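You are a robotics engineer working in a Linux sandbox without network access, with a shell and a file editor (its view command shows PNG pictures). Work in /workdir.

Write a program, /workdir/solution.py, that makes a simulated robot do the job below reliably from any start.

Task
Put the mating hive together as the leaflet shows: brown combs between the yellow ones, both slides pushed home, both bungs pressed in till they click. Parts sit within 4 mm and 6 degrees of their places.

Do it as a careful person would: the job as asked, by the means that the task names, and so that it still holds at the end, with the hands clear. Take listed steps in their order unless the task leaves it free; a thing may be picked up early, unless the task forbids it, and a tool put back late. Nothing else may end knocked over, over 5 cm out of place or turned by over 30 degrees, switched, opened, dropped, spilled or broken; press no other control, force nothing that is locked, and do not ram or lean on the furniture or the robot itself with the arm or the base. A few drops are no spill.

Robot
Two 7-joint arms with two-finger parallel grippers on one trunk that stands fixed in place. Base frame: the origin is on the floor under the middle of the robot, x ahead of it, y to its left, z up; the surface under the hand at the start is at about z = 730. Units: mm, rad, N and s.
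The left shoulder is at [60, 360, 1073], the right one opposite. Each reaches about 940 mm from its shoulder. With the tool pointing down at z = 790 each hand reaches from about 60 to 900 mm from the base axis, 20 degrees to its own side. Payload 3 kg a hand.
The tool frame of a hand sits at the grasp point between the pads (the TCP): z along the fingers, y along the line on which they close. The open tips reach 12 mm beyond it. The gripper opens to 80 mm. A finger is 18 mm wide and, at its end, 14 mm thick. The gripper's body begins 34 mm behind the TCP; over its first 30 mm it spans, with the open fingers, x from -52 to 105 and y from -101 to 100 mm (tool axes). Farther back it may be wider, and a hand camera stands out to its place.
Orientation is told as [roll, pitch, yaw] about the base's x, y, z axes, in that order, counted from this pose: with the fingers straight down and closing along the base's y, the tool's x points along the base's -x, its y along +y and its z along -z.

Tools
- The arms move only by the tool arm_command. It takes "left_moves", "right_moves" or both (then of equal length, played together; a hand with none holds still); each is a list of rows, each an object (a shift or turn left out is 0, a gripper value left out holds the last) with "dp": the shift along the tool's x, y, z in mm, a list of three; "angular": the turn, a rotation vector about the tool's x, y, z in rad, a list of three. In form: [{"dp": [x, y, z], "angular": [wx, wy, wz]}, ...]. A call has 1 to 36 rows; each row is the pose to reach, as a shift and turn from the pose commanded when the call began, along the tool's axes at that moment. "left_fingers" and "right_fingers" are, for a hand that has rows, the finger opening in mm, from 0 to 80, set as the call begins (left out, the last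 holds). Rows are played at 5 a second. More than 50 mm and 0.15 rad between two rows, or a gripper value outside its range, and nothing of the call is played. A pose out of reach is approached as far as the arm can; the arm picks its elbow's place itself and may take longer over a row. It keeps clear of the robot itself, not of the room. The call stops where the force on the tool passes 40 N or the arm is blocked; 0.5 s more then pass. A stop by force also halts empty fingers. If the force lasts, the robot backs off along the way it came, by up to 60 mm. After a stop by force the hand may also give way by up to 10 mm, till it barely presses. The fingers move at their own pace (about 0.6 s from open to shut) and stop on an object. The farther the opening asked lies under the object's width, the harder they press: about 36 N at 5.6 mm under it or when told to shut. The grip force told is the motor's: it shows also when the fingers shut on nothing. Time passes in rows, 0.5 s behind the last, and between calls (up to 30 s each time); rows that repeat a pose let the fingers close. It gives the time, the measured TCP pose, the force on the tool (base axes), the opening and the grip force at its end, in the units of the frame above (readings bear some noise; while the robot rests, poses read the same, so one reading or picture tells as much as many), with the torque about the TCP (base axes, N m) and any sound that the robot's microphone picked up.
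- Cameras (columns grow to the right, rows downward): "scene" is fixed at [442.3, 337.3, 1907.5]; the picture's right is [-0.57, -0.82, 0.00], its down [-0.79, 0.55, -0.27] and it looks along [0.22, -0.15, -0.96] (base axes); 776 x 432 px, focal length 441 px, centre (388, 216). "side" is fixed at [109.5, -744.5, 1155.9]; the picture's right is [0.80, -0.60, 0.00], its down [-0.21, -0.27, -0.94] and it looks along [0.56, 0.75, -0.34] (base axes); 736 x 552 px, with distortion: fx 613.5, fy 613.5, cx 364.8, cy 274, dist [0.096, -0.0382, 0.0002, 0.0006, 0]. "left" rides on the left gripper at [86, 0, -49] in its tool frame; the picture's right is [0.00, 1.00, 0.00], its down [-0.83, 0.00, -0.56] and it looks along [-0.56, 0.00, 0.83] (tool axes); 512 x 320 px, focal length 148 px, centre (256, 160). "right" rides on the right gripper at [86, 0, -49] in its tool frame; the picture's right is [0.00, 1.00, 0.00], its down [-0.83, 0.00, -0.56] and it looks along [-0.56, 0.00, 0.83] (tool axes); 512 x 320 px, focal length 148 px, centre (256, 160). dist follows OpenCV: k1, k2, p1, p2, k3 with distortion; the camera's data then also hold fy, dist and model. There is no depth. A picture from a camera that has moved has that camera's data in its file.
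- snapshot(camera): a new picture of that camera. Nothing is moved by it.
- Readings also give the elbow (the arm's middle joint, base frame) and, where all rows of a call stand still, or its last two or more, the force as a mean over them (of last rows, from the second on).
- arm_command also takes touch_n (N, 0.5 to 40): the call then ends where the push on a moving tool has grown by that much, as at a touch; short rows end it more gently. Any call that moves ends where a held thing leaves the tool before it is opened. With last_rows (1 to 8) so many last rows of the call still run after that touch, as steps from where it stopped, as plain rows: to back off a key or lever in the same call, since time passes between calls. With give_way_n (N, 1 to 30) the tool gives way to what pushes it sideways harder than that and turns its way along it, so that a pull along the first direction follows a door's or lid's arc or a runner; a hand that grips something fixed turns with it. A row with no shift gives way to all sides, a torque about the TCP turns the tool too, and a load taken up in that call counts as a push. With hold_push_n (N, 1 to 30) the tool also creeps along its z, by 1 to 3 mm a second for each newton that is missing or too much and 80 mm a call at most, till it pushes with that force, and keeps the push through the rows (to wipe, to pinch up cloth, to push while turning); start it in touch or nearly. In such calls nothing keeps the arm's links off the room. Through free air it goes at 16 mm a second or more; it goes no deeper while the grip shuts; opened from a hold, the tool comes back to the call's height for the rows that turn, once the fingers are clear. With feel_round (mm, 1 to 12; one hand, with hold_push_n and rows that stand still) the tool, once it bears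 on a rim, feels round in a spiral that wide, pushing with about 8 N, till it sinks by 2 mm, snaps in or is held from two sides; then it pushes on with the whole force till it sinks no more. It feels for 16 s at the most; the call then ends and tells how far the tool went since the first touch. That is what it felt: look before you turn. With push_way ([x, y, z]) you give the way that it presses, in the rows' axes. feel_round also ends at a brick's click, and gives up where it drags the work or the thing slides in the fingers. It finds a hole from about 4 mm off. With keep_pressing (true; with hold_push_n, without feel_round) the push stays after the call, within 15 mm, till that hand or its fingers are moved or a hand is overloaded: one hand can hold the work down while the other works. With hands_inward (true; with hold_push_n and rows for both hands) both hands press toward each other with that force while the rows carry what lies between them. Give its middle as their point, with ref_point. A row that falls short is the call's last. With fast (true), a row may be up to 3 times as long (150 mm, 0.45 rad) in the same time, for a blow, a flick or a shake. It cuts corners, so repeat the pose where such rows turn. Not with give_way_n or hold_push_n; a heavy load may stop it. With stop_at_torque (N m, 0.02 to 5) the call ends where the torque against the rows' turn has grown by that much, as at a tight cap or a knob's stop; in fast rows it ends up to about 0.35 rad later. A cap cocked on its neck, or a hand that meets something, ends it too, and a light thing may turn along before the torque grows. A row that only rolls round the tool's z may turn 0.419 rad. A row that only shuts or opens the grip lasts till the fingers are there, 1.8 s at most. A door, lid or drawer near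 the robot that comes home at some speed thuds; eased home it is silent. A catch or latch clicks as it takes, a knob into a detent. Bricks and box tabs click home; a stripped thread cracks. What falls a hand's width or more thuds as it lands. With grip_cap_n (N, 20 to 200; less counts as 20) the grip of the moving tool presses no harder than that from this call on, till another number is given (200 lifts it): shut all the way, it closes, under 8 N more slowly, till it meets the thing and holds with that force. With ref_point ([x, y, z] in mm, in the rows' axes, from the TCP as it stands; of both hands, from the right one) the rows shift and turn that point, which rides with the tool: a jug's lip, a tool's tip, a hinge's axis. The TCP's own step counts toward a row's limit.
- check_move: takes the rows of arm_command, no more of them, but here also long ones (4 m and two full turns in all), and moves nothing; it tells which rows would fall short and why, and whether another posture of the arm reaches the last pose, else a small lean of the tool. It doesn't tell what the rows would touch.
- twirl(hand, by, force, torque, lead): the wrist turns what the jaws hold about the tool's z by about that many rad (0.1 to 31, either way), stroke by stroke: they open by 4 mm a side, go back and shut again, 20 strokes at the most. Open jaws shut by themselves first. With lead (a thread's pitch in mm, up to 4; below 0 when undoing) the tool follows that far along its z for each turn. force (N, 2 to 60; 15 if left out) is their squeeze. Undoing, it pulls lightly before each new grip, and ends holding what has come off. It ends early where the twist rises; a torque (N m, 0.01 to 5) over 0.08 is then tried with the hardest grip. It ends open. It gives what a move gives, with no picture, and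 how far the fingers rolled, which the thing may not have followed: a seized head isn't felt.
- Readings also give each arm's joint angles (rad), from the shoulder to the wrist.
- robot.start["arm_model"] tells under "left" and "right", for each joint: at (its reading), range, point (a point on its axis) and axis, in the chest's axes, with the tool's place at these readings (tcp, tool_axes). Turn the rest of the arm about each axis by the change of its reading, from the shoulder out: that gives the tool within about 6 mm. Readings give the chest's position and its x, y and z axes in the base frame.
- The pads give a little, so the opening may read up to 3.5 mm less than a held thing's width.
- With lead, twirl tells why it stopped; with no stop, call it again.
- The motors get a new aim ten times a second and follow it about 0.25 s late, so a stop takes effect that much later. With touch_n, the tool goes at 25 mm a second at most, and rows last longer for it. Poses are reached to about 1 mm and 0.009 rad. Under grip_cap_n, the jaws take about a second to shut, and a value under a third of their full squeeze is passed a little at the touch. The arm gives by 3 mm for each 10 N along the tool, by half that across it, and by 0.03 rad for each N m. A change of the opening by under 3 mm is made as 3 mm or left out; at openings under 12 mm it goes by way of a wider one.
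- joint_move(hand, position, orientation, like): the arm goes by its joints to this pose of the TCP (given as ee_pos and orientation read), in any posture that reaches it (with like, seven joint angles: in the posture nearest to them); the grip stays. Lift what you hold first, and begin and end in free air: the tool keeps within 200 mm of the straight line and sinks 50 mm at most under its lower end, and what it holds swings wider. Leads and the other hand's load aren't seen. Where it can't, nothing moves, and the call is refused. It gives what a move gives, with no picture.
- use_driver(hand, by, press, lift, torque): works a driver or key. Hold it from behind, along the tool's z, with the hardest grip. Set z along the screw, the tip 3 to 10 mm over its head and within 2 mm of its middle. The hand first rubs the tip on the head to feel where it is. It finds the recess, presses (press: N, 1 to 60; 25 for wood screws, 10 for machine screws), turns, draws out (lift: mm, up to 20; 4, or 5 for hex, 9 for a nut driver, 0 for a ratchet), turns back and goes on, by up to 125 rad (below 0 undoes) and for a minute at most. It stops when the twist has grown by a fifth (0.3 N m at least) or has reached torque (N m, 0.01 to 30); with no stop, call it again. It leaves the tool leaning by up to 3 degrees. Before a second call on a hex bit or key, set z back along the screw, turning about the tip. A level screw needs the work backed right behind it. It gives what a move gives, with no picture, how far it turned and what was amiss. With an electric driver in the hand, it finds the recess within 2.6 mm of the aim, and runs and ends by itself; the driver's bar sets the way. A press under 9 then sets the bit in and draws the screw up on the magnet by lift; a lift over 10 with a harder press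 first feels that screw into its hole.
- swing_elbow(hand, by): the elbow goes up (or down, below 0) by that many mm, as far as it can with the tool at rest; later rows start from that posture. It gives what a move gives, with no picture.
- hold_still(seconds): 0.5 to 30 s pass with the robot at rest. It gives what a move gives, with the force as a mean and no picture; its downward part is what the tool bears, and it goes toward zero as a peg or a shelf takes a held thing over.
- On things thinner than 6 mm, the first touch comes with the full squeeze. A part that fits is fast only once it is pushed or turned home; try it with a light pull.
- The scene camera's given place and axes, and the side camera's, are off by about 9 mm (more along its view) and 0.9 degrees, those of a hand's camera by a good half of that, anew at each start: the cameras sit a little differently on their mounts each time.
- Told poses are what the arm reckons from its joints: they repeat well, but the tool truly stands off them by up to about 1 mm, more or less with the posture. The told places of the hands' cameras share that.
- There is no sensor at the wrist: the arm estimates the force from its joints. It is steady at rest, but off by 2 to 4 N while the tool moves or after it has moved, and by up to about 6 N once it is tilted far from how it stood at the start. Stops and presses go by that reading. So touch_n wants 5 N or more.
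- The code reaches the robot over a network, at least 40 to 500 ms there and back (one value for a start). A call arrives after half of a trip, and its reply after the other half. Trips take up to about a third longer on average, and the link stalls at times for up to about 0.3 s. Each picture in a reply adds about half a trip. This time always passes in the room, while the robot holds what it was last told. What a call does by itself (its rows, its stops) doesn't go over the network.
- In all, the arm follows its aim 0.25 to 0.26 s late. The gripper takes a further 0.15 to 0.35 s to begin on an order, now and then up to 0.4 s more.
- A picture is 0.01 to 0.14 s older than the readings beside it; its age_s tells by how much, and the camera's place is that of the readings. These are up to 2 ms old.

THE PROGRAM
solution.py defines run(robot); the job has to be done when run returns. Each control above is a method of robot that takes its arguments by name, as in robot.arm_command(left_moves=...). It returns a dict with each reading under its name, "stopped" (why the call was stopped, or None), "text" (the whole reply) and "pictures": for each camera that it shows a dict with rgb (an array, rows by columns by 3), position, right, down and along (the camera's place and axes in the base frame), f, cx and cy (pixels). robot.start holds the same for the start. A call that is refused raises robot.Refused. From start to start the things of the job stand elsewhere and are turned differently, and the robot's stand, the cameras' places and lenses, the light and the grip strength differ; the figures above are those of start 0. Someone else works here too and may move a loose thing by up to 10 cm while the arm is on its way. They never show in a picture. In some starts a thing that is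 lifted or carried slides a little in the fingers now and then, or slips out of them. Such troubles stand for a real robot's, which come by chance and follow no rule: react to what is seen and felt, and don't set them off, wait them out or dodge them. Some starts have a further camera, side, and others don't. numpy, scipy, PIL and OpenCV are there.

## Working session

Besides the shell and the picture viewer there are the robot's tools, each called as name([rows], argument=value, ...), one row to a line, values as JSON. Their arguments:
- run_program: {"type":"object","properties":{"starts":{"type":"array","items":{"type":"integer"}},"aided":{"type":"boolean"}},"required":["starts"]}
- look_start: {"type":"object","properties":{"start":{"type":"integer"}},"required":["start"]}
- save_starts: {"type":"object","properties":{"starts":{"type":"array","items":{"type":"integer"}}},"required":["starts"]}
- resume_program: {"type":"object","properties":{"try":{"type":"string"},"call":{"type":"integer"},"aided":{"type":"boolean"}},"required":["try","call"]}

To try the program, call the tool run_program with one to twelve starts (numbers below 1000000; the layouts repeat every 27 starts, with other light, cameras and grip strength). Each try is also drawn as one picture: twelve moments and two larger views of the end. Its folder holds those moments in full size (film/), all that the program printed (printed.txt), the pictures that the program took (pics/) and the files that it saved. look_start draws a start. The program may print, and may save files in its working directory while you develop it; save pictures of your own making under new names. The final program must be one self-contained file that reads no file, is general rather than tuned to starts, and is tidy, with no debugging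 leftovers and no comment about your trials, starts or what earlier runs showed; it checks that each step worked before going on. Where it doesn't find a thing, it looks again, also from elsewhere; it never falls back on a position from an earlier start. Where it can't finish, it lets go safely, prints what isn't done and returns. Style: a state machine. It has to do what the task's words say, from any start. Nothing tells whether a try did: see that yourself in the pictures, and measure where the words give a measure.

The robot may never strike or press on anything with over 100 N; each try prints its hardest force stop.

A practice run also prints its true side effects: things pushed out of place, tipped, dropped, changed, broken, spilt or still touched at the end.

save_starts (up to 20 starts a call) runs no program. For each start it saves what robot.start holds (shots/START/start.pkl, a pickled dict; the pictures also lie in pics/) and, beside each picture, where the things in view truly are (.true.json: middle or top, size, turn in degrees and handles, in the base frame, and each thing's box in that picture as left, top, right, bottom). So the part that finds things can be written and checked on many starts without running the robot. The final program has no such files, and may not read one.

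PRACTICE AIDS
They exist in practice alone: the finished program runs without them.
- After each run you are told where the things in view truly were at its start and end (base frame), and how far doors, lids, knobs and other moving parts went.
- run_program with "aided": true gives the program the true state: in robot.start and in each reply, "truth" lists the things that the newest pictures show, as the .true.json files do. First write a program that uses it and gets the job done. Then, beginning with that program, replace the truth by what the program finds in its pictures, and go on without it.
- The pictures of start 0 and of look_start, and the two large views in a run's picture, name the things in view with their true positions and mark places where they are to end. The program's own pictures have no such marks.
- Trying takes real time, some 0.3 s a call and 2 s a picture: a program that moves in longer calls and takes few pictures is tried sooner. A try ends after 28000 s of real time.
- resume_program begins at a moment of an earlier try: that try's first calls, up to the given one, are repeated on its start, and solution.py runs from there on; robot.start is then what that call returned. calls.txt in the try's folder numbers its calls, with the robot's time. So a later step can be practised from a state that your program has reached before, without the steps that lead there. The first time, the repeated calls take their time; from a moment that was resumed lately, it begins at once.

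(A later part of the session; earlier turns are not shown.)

```bash
cd /workdir && sed -n 1,300p src/f_plan.py
```

```text
# ------------------------------------------------------------------ planning

@dataclass(eq=False)
class Grip:
    """The tool's pose in a thing's frame, the thing's width there, and how wide the fingers come to it."""
    pose: np.ndarray
    width: float
    opening: float
    cost: float

    @cached_property
    def corners(self):
        """The corners of the open hand, in the thing's frame."""
        return np.vstack([apply(pose, shape.corners) for shape, pose in hand_bodies(self.pose, self.opening)])


Transfer = namedtuple("Transfer", "thing hand grip place track", defaults=[None])
Pull = namedtuple("Pull", "thing hand press way")
Push = namedtuple("Push", "thing hand poke")
FLIPS = (np.eye(4), HALF_TURN)
HOVER = 70.0
BENCH_EDGE = 545.0
TIPS = {"gate": -76, "bung": 17}  # How far out of an attitude of rest a part can be let go, to tip into it.
SLOT_WAYS = {"rack": ((108, 0), [(9, 2)]), "block": ((30, 0), [(20, 14)])}


class Place:
    """Where a thing is to go: a pose on a host (or on the bench), and the way in as shifts from it.

    A plain number stands for a shift outward.  The catches are the stretches on which the thing could snag.
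    A thing that is let go leaning tips into the settled pose."""

    def __init__(self, host, pose, way=(10, 0), catches=(), outward=UP, settled=None):
        self.host, self.pose, self.catches = host, pose, catches
        self.settled = pose if settled is None else settled
        self.outward = np.array(outward, float)
        self.way = [self.outward * offset if np.isscalar(offset) else np.array(offset, float) for offset in way]

    def at(self, offset=(0, 0, 0)):
        return (self.host.pose if self.host else np.eye(4)) @ shift(*offset) @ self.pose

    def miss(self, pose):
        """How far out of this place a thing at that pose is, and how far to the side of the way in."""
        offset = (self.host.pose[:3, :3].T if self.host else np.eye(3)) @ (pose - self.at())[:3, 3]
        return offset @ self.outward, offset - offset @ self.outward * self.outward


def present_place(thing):
    """The place in which a thing stands, for putting it back."""
    if not thing.host:
        return Place(None, thing.pose)
    return Place(thing.host, inverse(thing.host.pose) @ thing.pose, *SLOT_WAYS[thing.host.kind])


def pinch(x, y, tip, yaw, tilt):
    """The tool pose that has the fingers' lowest corner at that height."""
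    angle = np.radians(tilt)
    return tool_pose(x, y, tip + 12.6 * np.cos(angle) + 9.5 * abs(np.sin(angle)), yaw, tilt)


def poking(point, way, tool):
    """The pose, turned like tool, at which shut fingertips that come that way touch the point."""
    edge = apply(tool, [9.5 * np.clip(10 * tool[:3, 0] @ way, -1, 1), 0, 12])
    return shift(*(point - edge)) @ tool


def fan(x, y, tip, yaw, width, opening, tilts=(0, 10, 20, 30), cost=0.0):
    """Grips from above, with the hand tilted either way."""
    return [Grip(pinch(x, y, tip, yaw + side, way * tilt), width, opening, cost + 0.5 * (tilt / 30) ** 2)
            for tilt in tilts for way in (1, -1)[:1 + (tilt > 0)] for side in (0, 180)]


def slanted(x, z, lean, width, opening, cost=0.0, turned=np.eye(4)):
    """The two grips that close along y, with the hand leaning by that angle."""
    return [Grip(turned @ tool_pose(x, 0, z, 0, lean) @ flip, width, opening, cost) for flip in FLIPS]


def round_rim(half, height, width, opening, inset=8):
    """Grips on the two faces of a plate, all round its rim."""
    grips = []
    for y, z in set(itertools.product((-1, 0, 1), repeat=2)) - {(0, 0)}:
        depth, spread = (inset, 60) if y and z else (inset - 4, 30)
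        anchor = shift(0, y * (half - depth), height / 2 + z * (height / 2 - depth)) @ turn("x", np.degrees(np.arctan2(-y, z)))
        for lean in range(-spread, spread + 1, 15):
            grips += slanted(0, 0, lean, width, opening, abs(lean) / 100, anchor @ turn("z", 90))
    return grips


def by_lugs():
    """Grips on a lug of a frame that lies flat."""
    return [grip for end in (-1, 1) for face in (-1, 1) for lean, out, up in ((20, 64.5, 7.6), (30, 65.5, 8.2), (40, 66.2, 8.3))
            for grip in slanted(0, 0, end * lean, 10, 26, lean / 60,
                                shift(face * up, end * out, 87) @ turn("y", 90 * face) @ turn("z", -90))]


GRIPS = {
    "body": [grip for y in (-62, 62) for x in (-88, -45, 0, 36, 90) for grip in fan(x, y, 88, 0, 14, 36, (0, 15), abs(x) / 200)],
    "floor": [Grip(tool_pose(0, -24.5, 17, 90, tilt), 22.6, 45, (tilt - 22) / 20) for tilt in (22, 27)]
    + fan(0, -20.5, 4, 90, 22.6, 45, (0,), 1.0),
    "gate": [grip for lean in (5, 15, 25, 35, 45, 55, 70, 90, 110)
             for grip in slanted(-18.5, 70 if lean < 30 else 67, lean, 15.2, 34, 0.5 * ((lean - 25) / 30) ** 2)]
    + [replace(grip, pose=turn("y", -90) @ grip.pose) for grip in fan(65.5, 0, 3.5, 90, 17, 34, (0, 12, 24, 34), 2)],
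    "grid": fan(0, 0, 82, 90, 3.8, 24),
    "feeder": fan(0, 0, 78, 0, 8, 30, (0, 8, 16, 24)),
    "comb": fan(0, 0, 77, 90, 16, 28, (0, 10, 20, 28, 35)) + fan(0, 0, 83, 90, 16, 22.5, cost=1.0),
    "foundation": fan(0, 0, 85.5, 90, 16, 28, (0, 10, 20, 28, 35)) + fan(0, 0, 85.5, 90, 16, 22.5, cost=1.0),
    "crown": fan(0, 0, 11.5, 0, 14.6, 40) + fan(0, 0, 11.5, 90, 54, 78, cost=0.2),
    "bung": [grip for yaw in range(0, 180, 30) for grip in fan(0, 0, 10.5, yaw, 33.6, 56, (0, 15, 28))],
    "roof": fan(0, 0, 70, 0, 17.6, 42, (0, 10, 20, 30)),
}
# For a part that has fallen over: further grips, and the attitudes in which it can rest halfway to upright.
RESCUES = {
    "gate": ([grip for x, z, opening in ((0, 58, 76), (0, 64, 68), (5, 28, 70)) for lean in range(-132, 130, 12)
              for grip in slanted(x, z, lean, 59.6, opening, (76 - opening) / 20)]
             + [replace(grip, cost=grip.cost + 1) for grip in round_rim(29.8, 74, 4, 26)], [turn("y", GATE_RESTS[1])]),
    "grid": (round_rim(54, 104, 3.8, 26, 10), [turn("x", 90), turn("x", -90)]),
    "feeder": (round_rim(51, 98.4, 46.2, 68, 12) + [grip for way in (-1, 1) for lean in (36, 42, 50)
                                                    for grip in slanted(way * 3, 92, way * lean, 8, 28)],
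               [turn("x", 90), turn("x", -90)]),
    "bung": ([grip for yaw in range(0, 360, 30) for lean in (42, 48, 62, 75, 90, 105, 120, 133)
              for grip in slanted(0, 0, lean, 33.6, 56, 0, shift(z=16 if lean < 90 else 7) @ turn("z", yaw)
                                  @ turn("y", -lean) @ shift(z=3) @ turn("y", lean))]
             + [grip for yaw in range(0, 180, 15) for grip in fan(0, 0, 13, yaw, 33.6, 44, (0, 20), 1.0)], [turn("y", 90)]),
    **dict.fromkeys(FRAMES, (round_rim(50, 92, 15.4, 32) + by_lugs() + fan(0, 0, 87.5, 90, 16, 26, cost=1.0),
                             [turn("x", 82.4), turn("x", -82.4)])),
}
# Where shut fingertips can push a part home, in the axes of its host and from its origin, and at what cost.
POKES = {"floor": [(poking(np.array([x, y, z]), np.array([0, 1, 0]), tool_pose(0, 0, 0, 90 + yaw, tilt) @ flip),
                    abs(x) / 50 + abs(yaw) / 40 + abs(tilt - 28) / 30)
                   for x, y, z in ((0, -30.7, 11), (-50, -7.3, 9), (50, -7.3, 9))
                   for yaw in (0, -20, 20) for tilt in (16, 28, 36) for flip in FLIPS],
         "bung": [(poking(22.4 * UP, -UP, tool_pose(0, 0, 0, yaw, tilt)), abs(tilt) / 40)
                  for yaw in range(0, 360, 30) for tilt in (0, -15, 15, -28, 28)]}


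def gap(one, pose, other, other_pose, limit):
    """The distance between two shapes, or the limit if they are farther apart."""
    relative = inverse(other_pose) @ pose
    if np.linalg.norm(apply(relative, one.middle) - other.middle) > one.radius + other.radius + limit:
        return limit
    least = limit
    for source, target, T in ((one, other, relative), (other, one, inverse(relative))):
        points = apply(T, source.shell)
        points = points[((points > target.low - limit - 4) & (points < target.high + limit + 4)).all(1)]
        if not len(points):
            break
        least = min(least, target.distance(points).min())
    return least


def shape_clear(shape, pose, things, margin):
    return all(gap(shape, pose, thing.shape, thing.pose, margin) >= margin for thing in things)


def hand_clear(hand, tool, opening, things, margin=0.5):
    """Whether the fingers keep that margin from the bench and the things, and the rest of the arm a wider one."""
    for shape, pose in hand_bodies(tool, opening):
        room = margin if shape is FINGER else margin + 2.5
        if apply(pose, shape.corners)[:, 2].min() < TABLE + room or not shape_clear(shape, pose, things, room):
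            return False
    centres, radii = Posture(hand, tool).balls()
    return all((thing.shape.distance(apply(inverse(thing.pose), centres)) > radii + margin).all()
               for thing in things if apply(thing.pose, thing.shape.corners)[:, 2].max() > (centres[:, 2] - radii).min())


def effort(hand, *tools):
    """The worst strain in these poses; infinite if the arm can't take one of them."""
    worst = 0.0
    for tool in tools:
        posture = tool[2, 2] < -0.3 and Posture(hand, tool)
        if not (posture and posture.feasible):
            return np.inf
        worst = max(worst, posture.strain)
    return worst


def winding(hand, start, end):
    """By how many degrees the wrist turns between two poses."""
    return abs(Posture(hand, end).twist - Posture(hand, start).twist)


def above(tool, height):
    """The pose from which a hand comes down to this one; a tilted hand goes the last bit along its fingers."""
    steep = tool[2, 2] > -0.75 or abs(tool[2, 1]) > 0.15
    return shift(z=height) @ tool @ shift(z=-20 if steep else -7 * (tool[2, 2] > -0.97))


def shaft_clear(hand, tool, opening, things):
    """Whether a hand can come down to this pose."""
    shaft = [tool] + [above(tool, z) for z in (2, 10, 20, 40, HOVER, 110)]
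    return all(hand_clear(hand, pose, opening, things) for pose in shaft)


def letting_go(thing, grip, place):
    """The opening at which a hand lets go."""
    return grip.width + 4 if thing.kind in FRAMES and place.host else grip.opening


def family(thing, things):
    """A thing with all that it carries."""
    return [thing] + [member for guest in things if guest.host is thing for member in family(guest, things)]


def without(things, *unwanted):
    return [thing for thing in things if thing not in unwanted]


class Planner:
    """Finds ways to move one thing, with all that it carries, among the others."""

    def __init__(self, thing, things, fallen=False):
        grips, attitudes = RESCUES[thing.kind] if fallen else ([], [])
        self.thing, self.grips, self.tip = thing, GRIPS[thing.kind] + grips, TIPS.get(thing.kind, 0) * fallen
        self.attitudes = attitudes + [turn("y", GATE_RESTS[0] if thing.kind == "gate" else 0)]
        self.members = family(thing, things)
        self.others = without(things, *self.members)

    def copies(self, pose):
        """The thing and its guests as they would stand with the thing at that pose."""
        moved, copies = pose @ inverse(self.thing.pose), {}
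        for member in self.members:
            copies[member] = Thing(member.kind, moved @ member.pose, host=copies.get(member.host))
        return list(copies.values())

    def options(self, poses, among=None):
        """The hands and grips whose arm can hold the thing in all these poses, easiest first."""
        if among is None:
            among = [(1.5 * self.thing.failed_grips.count((hand, grip)), hand, grip) for hand in HANDS for grip in self.grips]
        lowest = min(poses, key=lambda pose: pose[2, 3])[2]
        rated = [(max(cost, grip.cost + effort(hand, *(pose @ grip.pose for pose in poses))), hand, grip)
                 for cost, hand, grip in among if (grip.corners @ lowest[:3]).min() + lowest[3] > TABLE]
        return sorted((option for option in rated if option[0] < np.inf), key=lambda option: option[0])

    def takes(self, pose, among=None):
        return self.options([pose, shift(z=HOVER) @ pose], among)

    def puts(self, place, among=None):
        return self.options([place.at(offset) for offset in place.way], among)

    def can_take(self, hand, grip, pose):
        return shaft_clear(hand, pose @ grip.pose, grip.opening, self.others + self.copies(pose))

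    def can_put(self, hand, grip, place):
        end = place.at(place.way[-1])
        shares = () if place.settled is place.pose else (0.2, 0.4, 0.6)
        falling = [Thing(self.thing.kind, between(place.pose, place.settled, share)) for share in shares]
        if self.thing.kind == "gate" and place.host and place.host.kind == "body" and (grip.pose @ CAMERA)[0, 3] > 0:
            return False  # The wall would hide the gate from the hand's camera.
        return (shaft_clear(hand, end @ grip.pose, letting_go(self.thing, grip, place), self.others + self.copies(end) + falling)
                and all(hand_clear(hand, place.at(offset) @ grip.pose, grip.width, self.others) for offset in place.way))

    def way_free(self, place):
        """Whether the thing itself has room on its way in."""
        hive = place.host and (place.host.host or place.host)
        strangers = without(self.others, *family(hive, self.others)) if hive else self.others
        return all(shape_clear(member.shape, member.pose, strangers, 3 if place.host else 14)
                   for offset in place.way for member in self.copies(place.at(offset)))

    def beginnings(self):
        """The hands and grips that can take the thing from where it is."""
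        return (option for option in self.takes(self.thing.pose) if self.can_take(*option[1:], self.thing.pose))

    def endings(self, places):
        """The hands and grips that can put the thing in one of these places."""
        found, options = set(), [(*option, place) for place in filter(self.way_free, places) for option in self.puts(place)]
        for cost, hand, grip, place in sorted(options, key=lambda option: option[0]):
            if (hand, grip) not in found and self.can_put(hand, grip, place):
                found.add((hand, grip))
                yield cost, hand, grip

    def direct(self, places, pose=None):
        """The easiest transfer with one grip to any of these places, or None."""
        pose = self.thing.pose if pose is None else pose
        takes, can_take = self.takes(pose), lru_cache(None)(partial(self.can_take, pose=pose))
        options = [(cost + winding(hand, pose @ grip.pose, place.at() @ grip.pose) / 300, hand, grip, place)
                   for place in places if self.way_free(place) for cost, hand, grip in self.puts(place, takes)]
        for _, hand, grip, place in sorted(options, key=lambda option: option[0]):
            if can_take(hand, grip) and self.can_put(hand, grip, place):
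                return Transfer(self.thing, hand, grip, place)
        return None

    def spots(self):
        """Groups of places in which the thing could be set down, the handiest first."""
        rests = [resting(self.thing.kind, attitude) for attitude in self.attitudes]
        if self.thing.kind == "grid":
            return ([Place(block, slot @ flip @ rest, *SLOT_WAYS["block"]) for rest in rests for flip in FLIPS]
                    for block in self.others if block.kind == "block" for slot in BLOCK_SLOTS)
        spots = sorted(itertools.product(range(590, 760, 30), range(-320, 321, 40)),
                       key=lambda spot: np.hypot(3 * (spot[0] - 600), spot[1]))
        rests = [turn("z", yaw) @ rest for rest in rests for yaw in range(0, 360, 30)]
        return ([Place(None, on_table(x, y, 0) @ rest) for rest in rests
                 if x + apply(rest, self.thing.shape.corners)[:, 0].min() > BENCH_EDGE] for x, y in spots[:60])

    def arrivals(self, place):
        """A place of rest, and if there is one, the place from which the thing tips into it."""
        if not self.tip or place.pose[2, 0] > 0.5:
            return [place]
        tip, corners = turn("y", self.tip), self.thing.shape.corners
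```

```bash
cd /workdir && sed -n 300,570p src/f_plan.py
```

```text
        tip, corners = turn("y", self.tip), self.thing.shape.corners
        pivot = corners[apply(place.pose @ tip, corners)[:, 2].argmin()]
        return [place, Place(None, place.pose @ about(pivot, tip), settled=place.pose)]

    def rests(self, places, beginnings=None):
        """Free places, in reach of one of these beginnings, from which one grip takes the thing to one of these places."""
        endings = list(self.endings(places[:24]))
        for group in self.spots() if endings else ():
            rated = []
            for place in group:
                in_reach = beginnings is None or any(self.puts(arrival, beginnings) for arrival in self.arrivals(place))
                if in_reach and (place.host or self.way_free(place)):
                    options = (cost for cost, *option in self.takes(place.at(), endings)[:12] if self.can_take(*option, place.at()))
                    rated.append((next(options, np.inf), place))
            yield from (place for cost, place in sorted(rated, key=lambda pair: pair[0]) if cost < 1.8)

    def relay(self, places):
        """A transfer to a place from which the thing can be taken on, or None."""
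        beginnings = list(self.beginnings())
        rests = itertools.islice(self.rests(places, beginnings), 60 if beginnings else 0)
        for place in itertools.chain.from_iterable(map(self.arrivals, rests)):
            for _, hand, grip in self.puts(place, beginnings)[:6]:
                if self.can_put(hand, grip, place):
                    return Transfer(self.thing, hand, grip, place)
        return None

    def push(self, place):
        """The easiest way to push the thing home in that place, or None."""
        seat = place.host.pose @ shift(*place.pose[:3, 3])
        start = shift(*(max(place.miss(self.thing.pose)[0], 0) + 9) * place.host.pose[:3, :3] @ place.outward) @ seat
        rated = [(cost + effort(hand, seat @ poke, above(start @ poke, 45)), hand, poke)
                 for hand in HANDS for poke, cost in POKES[self.thing.kind]]
        for cost, hand, poke in sorted(rated, key=lambda option: option[0]):
            if (cost < np.inf and shaft_clear(hand, start @ poke, 0, self.others + [self.thing])
                    and hand_clear(hand, seat @ poke, 0, self.others)):
                return Push(self.thing, hand, inverse(place.host.pose) @ seat @ poke)
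        return None

    def find(self, places):
        """The next move that brings the thing toward one of these places, or None."""
        last_resort = self.rescue if self.thing.kind in RESCUES else self.pull
        return self.direct(places) or self.relay(places) or last_resort(places)

    def rescue(self, places):
        """A move toward setting the thing up again when the usual grips don't serve as it lies, or None."""
        rescuer = Planner(self.thing, self.others + self.members, fallen=True)
        rests = itertools.islice(self.rests(places), 36 * any(rescuer.beginnings()))
        rests = [place for rest in rests for place in rescuer.arrivals(rest)]
        return rescuer.direct(rests) or rescuer.relay(rests)

    def make_room(self, places):
        """A transfer that takes a loose neighbour out of the way, or None."""
        things, middle = self.others + self.members, self.thing.middle
        for other in sorted(self.others, key=lambda other: np.linalg.norm(other.middle - middle))[:5]:
            built_in = other.host and other.host.kind in ("body", "crown")
            if other.kind in PARTS and not built_in and Planner(self.thing, without(things, other)).find(places):
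                mover = Planner(other, things)
                return mover.direct([place for group in mover.spots() for place in group[::2]
                                     if np.linalg.norm(place.at()[:3, 3] - middle) > 130 + other.shape.radius][:120])
        return None

    def pull(self, places):
        """How to press on the ridge of a roof that is out of reach and slide it nearer, or None."""
        pose, pulls = self.thing.pose, []
        hand = "left" if pose[1, 3] > 0 else "right"
        shoulder = np.array([60, 360 * SIDE[hand], TABLE])
        for along in (0, -70, 70, -120, 120) if self.thing.kind == "roof" and any(self.endings(places)) else ():
            point = apply(pose, [along, 0, self.thing.shape.high[2]])
            heading = np.degrees(np.arctan2(*(point - shoulder)[1::-1]))
            presses = (pinch(*point + 4 * UP, heading, tilt) for tilt in (0, 10, 20, 30, 38, 45))
            press = next((press for press in presses if effort(hand, press, shift(z=HOVER) @ press) < 1
                          and shaft_clear(hand, press, 0, self.others + [self.thing])), None)
            for angle in () if press is None else (0, 30, -30, 60, -60):
                step, moved = apply(turn("z", heading + angle), [-20, 0, 0]), pose
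                for count in range(1, 9):
                    moved = towed(moved, along, step)
                    if not (shape_clear(self.thing.shape, moved, self.others, 12)
                            and hand_clear(hand, shift(*count * step) @ press, 0, self.others + self.copies(moved))):
                        break
                    pulls.append((count + abs(along) / 60, moved, Pull(self.thing, hand, press, count * step)))
        for _, moved, pull in sorted(pulls, key=lambda option: option[0]):
            if self.direct(places, moved) and self.direct(places, shift(x=15) @ moved):
                return pull
        return min(pulls, key=lambda option: np.linalg.norm(option[1][:3, 3] - shoulder), default=[None])[-1]


def towed(pose, along, step, gyration=140.0):
    """Where a thing slides to when a point on its x axis is moved by that step."""
    forward, sideways, _ = pose[:3, :3].T @ step
    share = sideways / (along ** 2 + gyration ** 2)
    return pose @ shift(forward, share * gyration ** 2) @ turn("z", np.degrees(share * along))


def route(hand, start, end, opening, things, load=None):
    """A path up from start, across and down to end that is clear, for a load (in the tool's frame) too."""
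    def free(tool):
        return ((load is None or shape_clear(load.shape, tool @ load.pose, things, 8)
                 and apply(tool @ load.pose, load.shape.corners)[:, 2].min() > TABLE + 5)
                and Posture(hand, tool).stretch < FULL_STRETCH + 2 and hand_clear(hand, tool, opening, things, 8))

    level = max(start[2, 3], end[2, 3])
    for rise in range(0, 260, 20):
        ends = [within_reach(hand, shift(z=level + rise - pose[2, 3]) @ pose) for pose in (start, end)]
        line = [ends[0]] + sweep(hand, *ends)
        for bulge in (0, 45, 90)[:1 + 2 * (len(line) > 6)]:
            path = [shift(x=-bulge * np.sin(np.pi * k / (len(line) - 1))) @ tool for k, tool in enumerate(line)]
            if all(free(path[k]) for k in np.argsort(np.arange(len(path)) * 0.618 % 1)):
                return path + [end]
    return None


def awkwardness(x, y, yaw, step):
    """How badly the body stands for that step.  The slides need room in front of it, the rest wants it near."""
    depth = x - (815 if step.kind in ("floor", "gate") else 730)
    return (depth / 45) ** 2 + ((y + 15) / 60) ** 2 + (wrap(yaw + 90) / 20) ** 2


class Stands:
    """Where on the bench the body can be slid to, and by which way."""

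    GRID = np.stack(np.meshgrid(np.arange(700, 1001, 10), np.arange(-260, 201, 10), np.arange(-180, 180, 5), indexing="ij"), -1)

    def __init__(self, body, things):
        self.body, self.planner, self.nodes = body, Planner(body, things), self.GRID.reshape(-1, 3)
        self.room = self._room()
        toll = 1 + (np.maximum(24 - self.room, 0) / 6) ** 3 + np.maximum(self.nodes[:, 0] - 890, 0) / 15
        index, links = np.arange(len(self.nodes)).reshape(self.GRID.shape[:3]), []
        for step in list(itertools.product((-1, 0, 1), repeat=3))[:13]:
            a, b = index.ravel(), np.roll(index, step, (0, 1, 2)).ravel()
            near = (abs(self.nodes[a, :2] - self.nodes[b, :2]) <= 10).all(1)
            links.append(np.c_[a, b, np.linalg.norm(step) * (toll[a] + toll[b]) / 2][near])
        a, b, length = np.vstack(links).T
        self.here = np.r_[body.pose[:2, 3], yaw_of(body.pose)]
        start = np.argmin(np.hypot(*(self.nodes[:, :2] - self.here[:2]).T) + abs(wrap(self.nodes[:, 2] - self.here[2])))
        graph = csr_matrix((length, (a.astype(int), b.astype(int))), shape=(len(toll), len(toll)))
        self.cost, self.previous = dijkstra(graph, False, start, return_predecessors=True)

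    def _room(self):
        """For each stand, the distance between the body's outline and the nearest other thing."""
        def cells(points):
            return np.clip((points[..., :2] - (400, -800)) / 2, 0, 799).round().astype(np.int32)

        free = np.ones((800, 800), np.uint8)
        for thing in self.planner.others:
            cv2.fillConvexPoly(free, cv2.convexHull(cells(apply(thing.pose, thing.shape.corners))), 0)
        distance = 2 * (cv2.distanceTransform(free, cv2.DIST_L2, 5) - cv2.distanceTransform(1 - free, cv2.DIST_L2, 5))
        outline = np.vstack([apply(member.pose, member.shape.edge_points[::3]) for member in self.planner.copies(np.eye(4))])
        outline = outline[(outline[:, 2] < 20) & ((abs(outline[:, :2]) > (135, 68)).any(1))]
        room = np.zeros(self.GRID.shape[:3])
        for k, yaw in enumerate(self.GRID[0, 0, :, 2]):
            where = cells(self.GRID[:, :, k, None, :2] + apply(turn("z", yaw), outline)[:, :2])
            room[:, :, k] = distance[where[..., 1], where[..., 0]].min(-1)
        return room.ravel()

    def suits(self, node, step, part, direct):
        """Whether the step can be done with the body there, or a little off that stand."""
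        for slack in ((3, 0, 0), (-3, 3, 0), (-3, -3, 0)):
            copies = self.planner.copies(on_table(*self.nodes[node] + slack))
            things = self.planner.others + copies
            if any(copy.kind == "floor" and not Planner(copy, things).push(leaflet()[0].places(copies[0])[0]) for copy in copies):
                return False
            mover, places = Planner(part, things), step.places(next(copy for copy in copies if copy.kind == step.host))
            if part not in self.planner.members and not (mover.direct(places) if direct else mover.find(places)):
                return False
        return True

    def better(self, step, part, gain=-np.inf):
        """The first drag toward a stand that suits the step and is by that gain less awkward, or None."""
        if part not in self.planner.members and (abs(apply(inverse(self.body.pose), part.middle)[:2]) < (136, 69)).all():
            return None  # It has fallen onto the body.
        rating = awkwardness(*self.nodes.T, step)
        allowed = (self.room > 9) & (self.cost > 0) & (abs(self.nodes[:, 2] + 90) <= 20)
        allowed &= rating < awkwardness(*self.here, step) - gain
        goals = np.flatnonzero(allowed)
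        goals = goals[np.argsort((rating + self.cost / 40 + np.maximum(20 - self.room, 0) / 10)[goals])]
        goal = next(itertools.chain((node for node in goals[:900] if self.suits(node, step, part, True)),
                                    (node for node in goals[:900:23] if self.suits(node, step, part, False))), None)
        return None if goal is None else self._drag(self._path(goal))

    def _path(self, node):
        nodes = [node]
        while self.previous[nodes[-1]] >= 0:
            nodes.append(self.previous[nodes[-1]])
        stands = np.vstack([self.here] + [self.nodes[k] for k in (nodes[:-1] or nodes)[::-1]])
        stands[:, 2] = np.unwrap(stands[:, 2], period=360)
        for _ in range(3):
            stands[1:-1] = (stands[:-2] + stands[1:-1] + stands[2:]) / 3
        return [on_table(*stand) for stand in stands]

    def _drag(self, path):
        """The grip that takes the body farthest along the path."""
        planner, rated = self.planner, []
        for _, hand, grip in planner.takes(path[0]):
            strains = list(itertools.takewhile(lambda strain: strain < 1.3, (effort(hand, pose @ grip.pose) for pose in path)))
            if len(strains) > 1:
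                rated.append((grip.cost + max(strains) - len(strains) - 3 * (len(strains) == len(path)), len(strains), hand, grip))
        for _, count, hand, grip in sorted(rated, key=lambda option: option[0]):
            if (planner.can_take(hand, grip, path[0]) and planner.can_take(hand, grip, path[count - 1])
                    and all(hand_clear(hand, pose @ grip.pose, grip.width, planner.others, 5) for pose in path[:count:2])):
                return Transfer(self.body, hand, grip, Place(None, path[count - 1]), path[1:count])
        return None


# ---------------------------------------------------------------- the leaflet

class Step:
    """One part's place in the hive, and how far the work on it has come."""

    def __init__(self, name, kind, seat, way, *catches, host="body", outward=UP):
        self.name, self.kind, self.seat, self.way, self.catches = name, kind, seat, way, catches
        self.host, self.outward = host, outward
        self.thing, self.done, self.clicked = None, False, False
        self.plans = self.pushes = self.setbacks = 0

    def places(self, host):
        turns = {"floor": (0,), "gate": (0,), "bung": range(0, 360, 30)}.get(self.kind, (0, 180))
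        return [Place(host, self.seat @ turn("z", angle), self.way, self.catches, self.outward) for angle in turns]

    def place(self):
        """The place that the step's part is nearest to."""
        return min(self.places(self.thing.host), key=lambda place: apart(place.at(), self.thing.pose)[1])

    def misses(self):
        """How far the part is out of its place, to the side of it, and turned from it."""
        if not (self.thing and self.thing.host and self.thing.host.kind == self.host):
            return np.inf, np.inf, np.inf
        place, pose = self.place(), self.thing.pose
        out, aside = place.miss(pose)
        return out, np.linalg.norm(aside), lean_of(pose) if self.kind == "bung" else apart(place.at(), pose)[1]

    def claim(self, thing, host):
        """Takes a dropped part as this step's if it has fallen into the step's place."""
        misses = [(np.linalg.norm(place.miss(thing.pose)[1]), abs(place.miss(thing.pose)[0]), apart(place.at(), thing.pose)[1])
                  for place in self.places(host)]
        if thing.kind == self.kind and any(aside < 5 and out < 9 and angle < 16 for aside, out, angle in misses):
            self.thing, thing.host, thing.rests = thing, host, False
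            self.done = self.seated()

    def entered(self):
        """Whether the part only wants a push."""
        out, aside, angle = self.misses()
        return self.kind in POKES and out < self.catches[-1][0] + 3 and aside < 5 and angle < 12

    def accept(self):
        """Notes the step as done.  All but the crown board is held in place more exactly than it can be measured."""
        self.done = True
        if self.kind != "crown":
            self.thing.pose = self.place().at()

    def seated(self, slack=0.0):
        """Whether the part is in its place; a bung must have clicked, or be right down after the hardest pushes."""
        out, aside, angle = self.misses()
        if self.kind == "bung":
            return (self.clicked or self.pushes > 2 and out < 1.2) and max(abs(out), aside) < 5
        return (-4 < out - slack < (1.8 if self.kind == "floor" else 3.0) and angle < 5.5
                and aside - slack < {"crown": 2.2, "grid": 5.0}.get(self.kind, 3.3))


def leaflet():
    return ([Step("floor slide", "floor", shift(0, -69, 8.7), [(0, -134, 25), 134, 70, 14], (128, 119), outward=(0, -1, 0)),
             Step("entrance slide", "gate", shift(-139, 0, 16.5), [(-10, 0, 66), 62, 0], (53, 47)),
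             Step("queen grid", "grid", shift(GROOVE, 0, 17), [120, 0], (94, 87)),
             Step("feeder", "feeder", shift(95.5, 0, 17), [120, 0], (108, 90))]
            + [Step(f"brown comb {k}", "comb", shift(NOTCHES[k], 0, 29), [108, 0], (14, 2)) for k in (2, 1, 3)]
            + [Step("yellow frame by the grid", "foundation", shift(NOTCHES[4], 0, 29), [108, 7.5], (14, 8)),
               Step("yellow frame by the entrance", "foundation", shift(NOTCHES[0], 0, 29), [108, 11.5], (14, 12)),
               Step("crown board", "crown", shift(0, 0, 125), [20, 0], (3, 2))]
            + [Step(f"bung {k + 1}", "bung", shift(x, 0, 0), [22, 0], (7, 5), host="crown") for k, x in enumerate(HOLES)]
            + [Step("roof", "roof", shift(0, 0, 111.5), [52, 0], (22, 17), (14, 9))])
```

```bash
cd /workdir && cat src/g_bench.py && cat dev/dbg2.py mk2 && cat dev/t_st.py
```

```text
# ----------------------------------------------------------------- the bench

# How a part may have slid or swung between the pads, in the tool's frame.
SLIPS = ([shift(x, 0, z) for x, z in ((-4, 0), (4, 0), (-9, 0), (9, 0), (0, 5), (0, 10))]
         + [shift(z=z) @ turn("y", angle) for angle in (-16, -7, 7, 16) for z in (0, 5)])


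class Lost(Exception):
    """A thing isn't where it was thought to be."""

    def __init__(self, thing):
        super().__init__(f"the {thing.kind} isn't where it was")
        self.thing = thing


def jolts(pose):
    """Shifts by which a thing at that pose may have been knocked aside."""
    ways = [apply(turn("z", yaw_of(pose) + angle), [1, 0, 0]) for angle in (0, 90, 180, 270)]
    return [shift(*way * distance) for way in ways for distance in (8, 16)]


def in_fingers(thing):
    """The prior for a held thing: it can slide and turn only in the plane of the pads."""
    return stiffness(thing.pose, (3, 0.8, 3), (1, 3, 0.8))


def untouched(thing):
    """The prior for a thing that has hardly moved, so that a poor view can't undo a good one."""
    return stiffness(thing.pose, (0.4, 0.4, 0.05), (0.03, 0.03, 0.2))


def gripped(pose, grip):
    """The pose in the tool's frame that a thing at that pose takes when the jaws shut on it."""
    slack = untwist(pose @ grip.pose) * [1, 0, 1, 0, 1, 0]
    return twist(slack) @ inverse(grip.pose)


class Bench:
    """What is known of the things on the bench."""

    def __init__(self):
        self.things = []

    def all(self, kind):
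        return [thing for thing in self.things if thing.kind == kind]

    @property
    def standing(self):
        return [thing for thing in self.things if not thing.hand]

    @property
    def held(self):
        return next((thing for thing in self.things if thing.hand and not thing.host), None)

    def relocate(self, thing, pose):
        """Puts a thing at that pose; what it carries goes along."""
        moved = pose @ inverse(thing.pose)
        for member in family(thing, self.things):
            member.pose = moved @ member.pose

    def hand_over(self, thing, pose, hand=None, host=None):
        """Notes that a thing, with what it carries, is now at that pose in a hand, or on a host or the bench."""
        self.relocate(thing, pose)
        thing.host, thing.rests = host, False
        for member in family(thing, self.things):
            member.hand = hand

    def _fit(self, thing, views, spans, starts, prior, favour=0.0):
        """Takes the best of the fits from these starting poses; the first one is favoured by that much."""
        results = []
        for start in starts:
            self.relocate(thing, start)
            fit({thing: prior(thing)}, views, self.things, spans)
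            results.append((thing.match + thing.weakest + favour * (not results), thing.match, thing.weakest, thing.pose))
            thing.pose = start
        _, thing.match, thing.weakest, pose = max(results, key=lambda result: result[0])
        self.relocate(thing, pose)

    def measure(self, thing, views, spans=(6, 3, 2), guesses=(), favour=0.0):
        """Corrects the pose of a standing thing from these views; raises Lost if they don't show it."""
        before = thing.pose
        if thing.rests and lean_of(before) < 5:
            before = on_table(*before[:2, 3], yaw_of(before))
        self._fit(thing, views, spans, [before, *guesses], loose, favour)
        if thing.weakest < 0.5 and not thing.host:
            self._fit(thing, views, spans, [thing.pose] + [nudge @ thing.pose for nudge in jolts(thing.pose)], loose)
        plausible = thing.match > 0.45 and (thing.seen > 200 or max(apart(before, thing.pose)) < 2.5)
        least = (0.27 if thing.host else 0.33 if plausible else 0.39) - 0.07 * thing.false_alarms
        if thing.weakest < least or thing.match < 0.25 < thing.seen / 40:
            self.relocate(thing, before)
            raise Lost(thing)
        moved = np.linalg.norm(thing.middle - apply(before, thing.shape.middle))
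        if thing.seen < 15 or thing.grain > 3.2 and moved < 3 * thing.grain and not thing.host:
            self.relocate(thing, before)  # Too little of it shows, or too far off, to tell this from the camera's own error.
        elif thing.rests:
            self._has_stayed(thing, views, before, untouched, 0.1)

    def _has_stayed(self, thing, views, before, prior, margin):
        """Gives up a new fit for one close to the pose before, unless the new one is by that margin better."""
        pose, match, weakest = thing.pose, thing.match, thing.weakest
        self._fit(thing, views, (2,), [before], prior)
        if (match - thing.match) / 2 + weakest - thing.weakest < margin:
            return True
        self.relocate(thing, pose)
        thing.match, thing.weakest = match, weakest
        return False

    def measure_held(self, thing, views, margin):
        """Corrects the pose of a thing between the fingers, if another one fits by that margin better."""
        before = thing.pose
        self._fit(thing, views, (5, 3, 2), [before], in_fingers)
        if thing.match < 0.6 or thing.weakest < 0.42:
            first, score = thing.pose, thing.match + thing.weakest
            self._fit(thing, views, (4, 2), [slip @ before for slip in SLIPS], in_fingers)
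            if thing.match + thing.weakest < score + 0.1:
                self._fit(thing, views, (2,), [first], in_fingers)
        if margin and self._has_stayed(thing, views, before, lambda _: stiffness(before, 0.5, 0.5), margin):
            self.relocate(thing, before)

    def locate(self, thing, views, spans=(6, 3, 2), place=None):
        """Measures a thing after what it stands on, trying it also all along the last of its way into that place."""
        if thing.host:
            self.locate(thing.host, views, spans)
        guesses = [place.at(place.outward * out) for out in (0, 5, 10, 15)] if place else []
        if place and thing.kind in FRAMES:  # One that is in line with its notches has dropped into them.
            thing.pose, guesses[0] = guesses[0], thing.pose
        if thing.kind == "gate" and not (thing.host or thing.rests):  # From afar, its tab may have been overlooked.
            guesses = [thing.pose @ about([0, 0, 37], turn(axis, 180)) for axis in "xyz"]
        # A small part's height shows poorly from above, so it takes a clearly better fit to overrule the expected one.
        favour = 0.25 * bool(place and thing.kind not in ("floor", "crown"))
        self.measure(thing, views, (3, 2) if thing.host else spans, guesses, favour)

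    def _upright(self, thing, finder, radius, places):
        """The best candidate for a lost thing: in one of these places, or standing within that radius of where it was."""
        likely = [Thing(thing.kind, thing.pose, thing.rests, thing.host)] + [
            Thing(thing.kind, place.at(), not place.host and stands_on_bench(place.pose), place.host) for place in places]
        found = finder.best(likely, (5, 3, 2))
        if found and found.weakest > 0.5:
            return found
        return max(found, finder.find(thing.kind, np.r_[thing.middle[:2], radius]), key=credit)

    def _adopt(self, thing, found):
        flips = FLIPS if thing.kind in ("rack", "block", "crown") else FLIPS[:1]
        thing.false_alarms = thing.false_alarms + 1 if np.linalg.norm(found.middle - thing.middle) < 4 else 0
        self.relocate(thing, min((found.pose @ flip for flip in flips), key=lambda pose: apart(pose, thing.pose)[1]))
        thing.rests, thing.host, thing.match, thing.weakest = found.rests, found.host, found.match, found.weakest

    def find_again(self, thing, views, radius, least, places=()):
        """Searches these views for a thing that may have been moved; gives whether it is found."""
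        found = self._upright(thing, Finder(views, without(self.standing, *family(thing, self.things))), radius, places)
        if found and found.weakest >= least:
            self._adopt(thing, found)
        return bool(found and found.weakest >= least)

    def find_fallen(self, thing, views, radius, places):
        """Puts a part that may have fallen over where it most likely lies; gives whether that is certain."""
        finder = Finder(views, without(self.standing, *family(thing, self.things)))
        upright = self._upright(thing, finder, radius, places)
        seeds = [place.at() for place in places] + ([upright.pose] if upright else [])
        found = Hunt(thing.kind, views, finder.known).find(thing.pose, radius, seeds)
        certain = found.match + found.weakest > 1.12 and found.paint > (0.3 if thing.kind == "bung" else 0.6)
        if upright and upright.match + upright.weakest > found.match + found.weakest - 0.1:
            if np.linalg.norm(upright.middle - found.middle) < 15 or not certain and upright.host and thing.kind != "bung":
                found, certain = upright, certain or upright.weakest > 0.5
        self._adopt(thing, found)
        return certain

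# ---- development harness
import re,sys,pickle,time,json,os,traceback
KIND={'hive body':'body','floor slide':'floor','entrance slide':'gate','queen grid':'grid','syrup feeder':'feeder','foundation frame':'foundation','comb frame':'comb','crown board':'crown','hive roof':'roof','cork bung':'bung','slotted block':'block','frame rack':'rack'}
class D: n=0;log=[];truth=[];job=None;clock=0;base=0;last={}
def fmt(T): return '(%.1f %.1f %.1f y%.1f l%.1f)'%(*T[:3,3],yaw_of(T),lean_of(T))
def freeze(things): return [(t.kind,t.pose,t.rests,things.index(t.host) if t.host in things else None,t.hand) for t in things]
def thaw(L):
    th=[Thing(k,p,r) for k,p,r,_,_ in L]
    for t,e in zip(th,L): t.host=None if e[3] is None else th[e[3]];t.hand=e[4]
    return th
class Spy:
    def __init__(s,robot): s.r=robot;s.start=robot.start;s.Refused=robot.Refused
    def __getattr__(s,name):
        def call(**k):
            if D.n>CFG.get('calls',1300) or D.clock>CFG.get("clock",2800) or time.process_time()>2000: raise SystemError('WATCHDOG')
            D.n+=1;r=getattr(s.r,name)(**k);D.clock=r.get('clock',D.clock)
            L=r.get('truth');L=L['things'] if isinstance(L,dict) else L
            if name=='snapshot' and L:
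                if D.last.get('n')!=D.n-1:D.truth=[]
                D.truth+=[t for t in L if t not in D.truth];D.last['n']=D.n
            if name=='arm_command':
                h='left' if 'left_moves' in k else 'right'
                ex=[l[:170] for l in r['text'].splitlines() if not l.startswith(('stops so far','left_','right_','clock','chest','left j','right j')) and l.strip()];ex=[re.sub('the force on the tool changed by as much.*','TOUCH',l) for l in ex]
                o={a:b for a,b in k.items() if 'moves' not in a and a!='push_way'}
                print('     #%d %.0fs %s %dr %s %s F%s op%.1f'%(D.n,D.clock,h[0],len(k[h+'_moves']),o or '',r[h+'_ee_pos'],r[h+'_wrist_force'],r[h+'_opening']),ex or '','q%.1f,%.1f'%tuple(r[h+'_joint angles'][0:3:2]) if abs(r[h+'_joint angles'][2])>1 else '')
            elif name!='snapshot':print('     #%d NOTE'%D.n,name,r[k['hand']+'_joint angles'],r['stopped'])
            return r
        return call
_snap=Arms.snapshot
def snapshot(self,camera):
    v=_snap(self,camera)
    e=dict(camera=camera,told=v.told,f=v.f,centre=v.centre,tools=v.tools,openings=v.openings,rgb=v.raw,mounts=dict(v.mounts),clock=D.clock,call=D.n,truth=list(D.truth),things=freeze(D.job.bench.things))
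    os.makedirs('views',exist_ok=True);pickle.dump(e,open('views/%d.pkl'%D.n,'wb'));v.n=D.n
    return v
Arms.snapshot=snapshot
_vi=View.__init__
def vi(self,camera,picture,*a):
    _vi(self,camera,picture,*a);self.raw=picture['rgb']
View.__init__=vi
def versus(t,pose):
    m=apply(pose,t.shape.middle);c=[u for u in D.truth if KIND.get(u['name'])==t.kind]
    if not c:return ''
    u=min(c,key=lambda u:np.linalg.norm(m-u['centre']))
    return 'err%s yaw%d/%d tilt%d'%((m-u['centre']).round(1),yaw_of(pose),u['yaw'],u['tilt'])
def spy_measure(name):
    f=getattr(Bench,name)
    def measure(self,t,views,*a,**k):
        b=t.pose
        try: return f(self,t,views,*a,**k)
        finally:
            d=apply(t.pose,t.shape.middle)-apply(b,t.shape.middle)
            print('   see v%s %s%s m%.2f w%.2f n%d g%.1f d%s %.1fdeg %s'%([v.n for v in views][-2:],t.kind,'(held)'*bool(t.hand),t.match,t.weakest,t.seen,t.grain,d.round(1),apart(b,t.pose)[1],versus(t,views[0].place(t))))
    setattr(Bench,name,measure)
spy_measure('measure');spy_measure('measure_held')
_ff=Bench.find_fallen
def find_fallen(self,t,views,*a):
    r=_ff(self,t,views,*a);print('   fallen v%s'%[v.n for v in views],t.kind,fmt(t.pose),'m%.2f w%.2f p%.2f'%(t.match,t.weakest,D.p),versus(t,t.pose),r);return r
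Bench.find_fallen=find_fallen
_hf=Hunt.find
def hf(self,*a):
    r=_hf(self,*a);D.p=r.paint;return r
Hunt.find=hf
def wrap_state(st):
    f=getattr(Job,st.name.lower())
    def g(self):
        D.tr=getattr(D,'tr',0)+1
        if D.tr>900 or self.step.setbacks>CFG.get('sb',4): raise SystemError('WATCHDOG')
        print('%s [%s] #%d %.0fs cpu%.0f'%(st.name,self.step.name,D.n,D.clock,time.process_time()))
        if st is State.PLAN or st is State.CHOOSE:
            th=self.bench.things;os.makedirs('state',exist_ok=True)
            pickle.dump(dict(things=freeze(th),steps=[(th.index(s.thing) if s.thing in th else None,s.done) for s in self.steps],clicked=[s.clicked for s in self.steps],reviews=list(self.reviews),mounts=dict(self.arms.mounts)),open('state/%d.pkl'%D.n,'wb'))
            if st is State.PLAN and CFG.get('stop')==self.step.name and self.next_step() is self.step:return State.END
        if st is State.RECOVER:
            self.arms.snapshot('scene');D.truth=D.truth[:];print('   TRUE',[(KIND.get(u['name']),u['centre'],u['yaw'],u['tilt']) for u in D.truth if KIND.get(u['name'],'') in(self.step.kind,self.lost and self.lost.kind)])
        r=f(self)
        if st is State.PLAN and isinstance(self.move,Transfer):
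            m=self.move;print('   plan',m.thing.kind,m.hand,fmt(m.thing.pose),'->',fmt(m.place.at()),'grip',m.grip.pose[:3,3].round(),'tilt %.0f'%(180-lean_of(m.place.at()@m.grip.pose)))
        if st is State.SEARCH and self.lost:print('   found',self.lost.kind,fmt(self.lost.pose),'m%.2f w%.2f'%(self.lost.match,self.lost.weakest),versus(self.lost,self.lost.pose))
        if st is State.SURVEY:
            for t in self.bench.things:print('   ',t.kind,fmt(t.pose),'m%.2f w%.2f p%.2f'%(t.match,t.weakest,t.paint),versus(t,t.pose))
        return r
    setattr(Job,st.name.lower(),g)
for _s in State:
    if _s is not State.END:wrap_state(_s)
_sd=Step.seated
def seated(self,*a):
    r=_sd(self,*a);print('   miss %s out %.1f aside %.1f deg %.1f'%(self.kind,*self.misses()),r);return r
Step.seated=seated
def run(robot):
    sys.stdout=open('log.txt','w',buffering=1);np.set_printoptions(suppress=True,linewidth=200)
    job=D.job=Job(Spy(robot));state=State.SURVEY
    if CFG.get('resume') and robot.start['clock']>1:
        d,n=CFG['resume'];D.n=n;S=pickle.load(open('/workdir/%s/state/%d.pkl'%(d,n),'rb'))
        th=job.bench.things=thaw(S['things']);job.arms.mounts.update(S['mounts']);state=State.CHOOSE
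        for s,(i,done),c in zip(job.steps,S['steps'],S.get('clicked',[True]*13)):s.thing=None if i is None else th[i];s.done=done;s.clicked=c and s.thing is not None
        job.reviews=S.get('reviews',job.reviews)
    try: job.run(state)
    except Exception: print(traceback.format_exc())
#!/bin/bash
# ./mk2 "dict(resume=('runs/016_start0',80),stop='feeder')"
cd /workdir; (cat src/[a-y]*.py; echo; echo "CFG=${1:-dict()}"; cat dev/dbg2.py) > solution.py; python -m py_compile solution.py
# why no plan at a saved state: python dev/t_st.py RUN N
exec(open('/workdir/dev/lib.py').read())
np.set_printoptions(precision=0,suppress=True,linewidth=200)
src=open('/workdir/dev/t_none.py').read();exec(src[src.index('def why('):src.index("if __name__")])
def state(r,n):
    ns=sorted(int(f.split('/')[-1][:-4]) for f in glob.glob(rundir(r)+'/state/*.pkl'));return job_at(r,min(ns,key=lambda k:abs(k-n)))
if __name__=='__main__':
    J=state(sys.argv[1],int(sys.argv[2]));things=J.bench.things;step=J.step
    t=step.thing or sorted(without(J.bench.all(step.kind),*(s.thing for s in J.steps)),key=lambda p:(bool(p.host),p.rests))[0]
    places=step.places(J.bench.all(step.host)[0]);P=Planner(t,things);R=Planner(t,things,True)
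    print('==',t.kind,fmt(t.pose),t.middle,'x-axis',t.pose[:3,0].round(2)*10,'y',t.pose[:3,1]*10,'z',t.pose[:3,2]*10,t.rests)
    print([(u.kind,u.middle[:2]) for u in things if np.linalg.norm(u.middle-t.middle)<260 and u is not t])
    for p in (P,R):print('  takes',Counter(why_shaft(h,t.pose@g.pose,g.opening,things) for c,h,g in p.takes(t.pose)))
    B=list(R.beginnings());print('  begin',[(h[0],g.width,int(180-lean_of(t.pose@g.pose)),int(180-lean_of(g.pose))) for c,h,g in B])
    rests=list(itertools.islice(P.rests(places),36))
    print('  rests',len(rests),Counter(why_shaft(h,pl.at()@g.pose,g.opening,R.others+R.copies(pl.at())) for pl in rests for c,h,g in R.puts(pl,B)))
    E=list(R.endings(rests[:12]));print('   endings',[(h[0],g.width,int(180-lean_of(g.pose))) for c,h,g in E])
    mid=list(itertools.islice(R.rests(rests),60));print('   mid',len(mid),Counter(why_shaft(h,pl.at()@g.pose,g.opening,R.others+R.copies(pl.at())) for pl in mid for c,h,g in R.puts(pl,B)))
```

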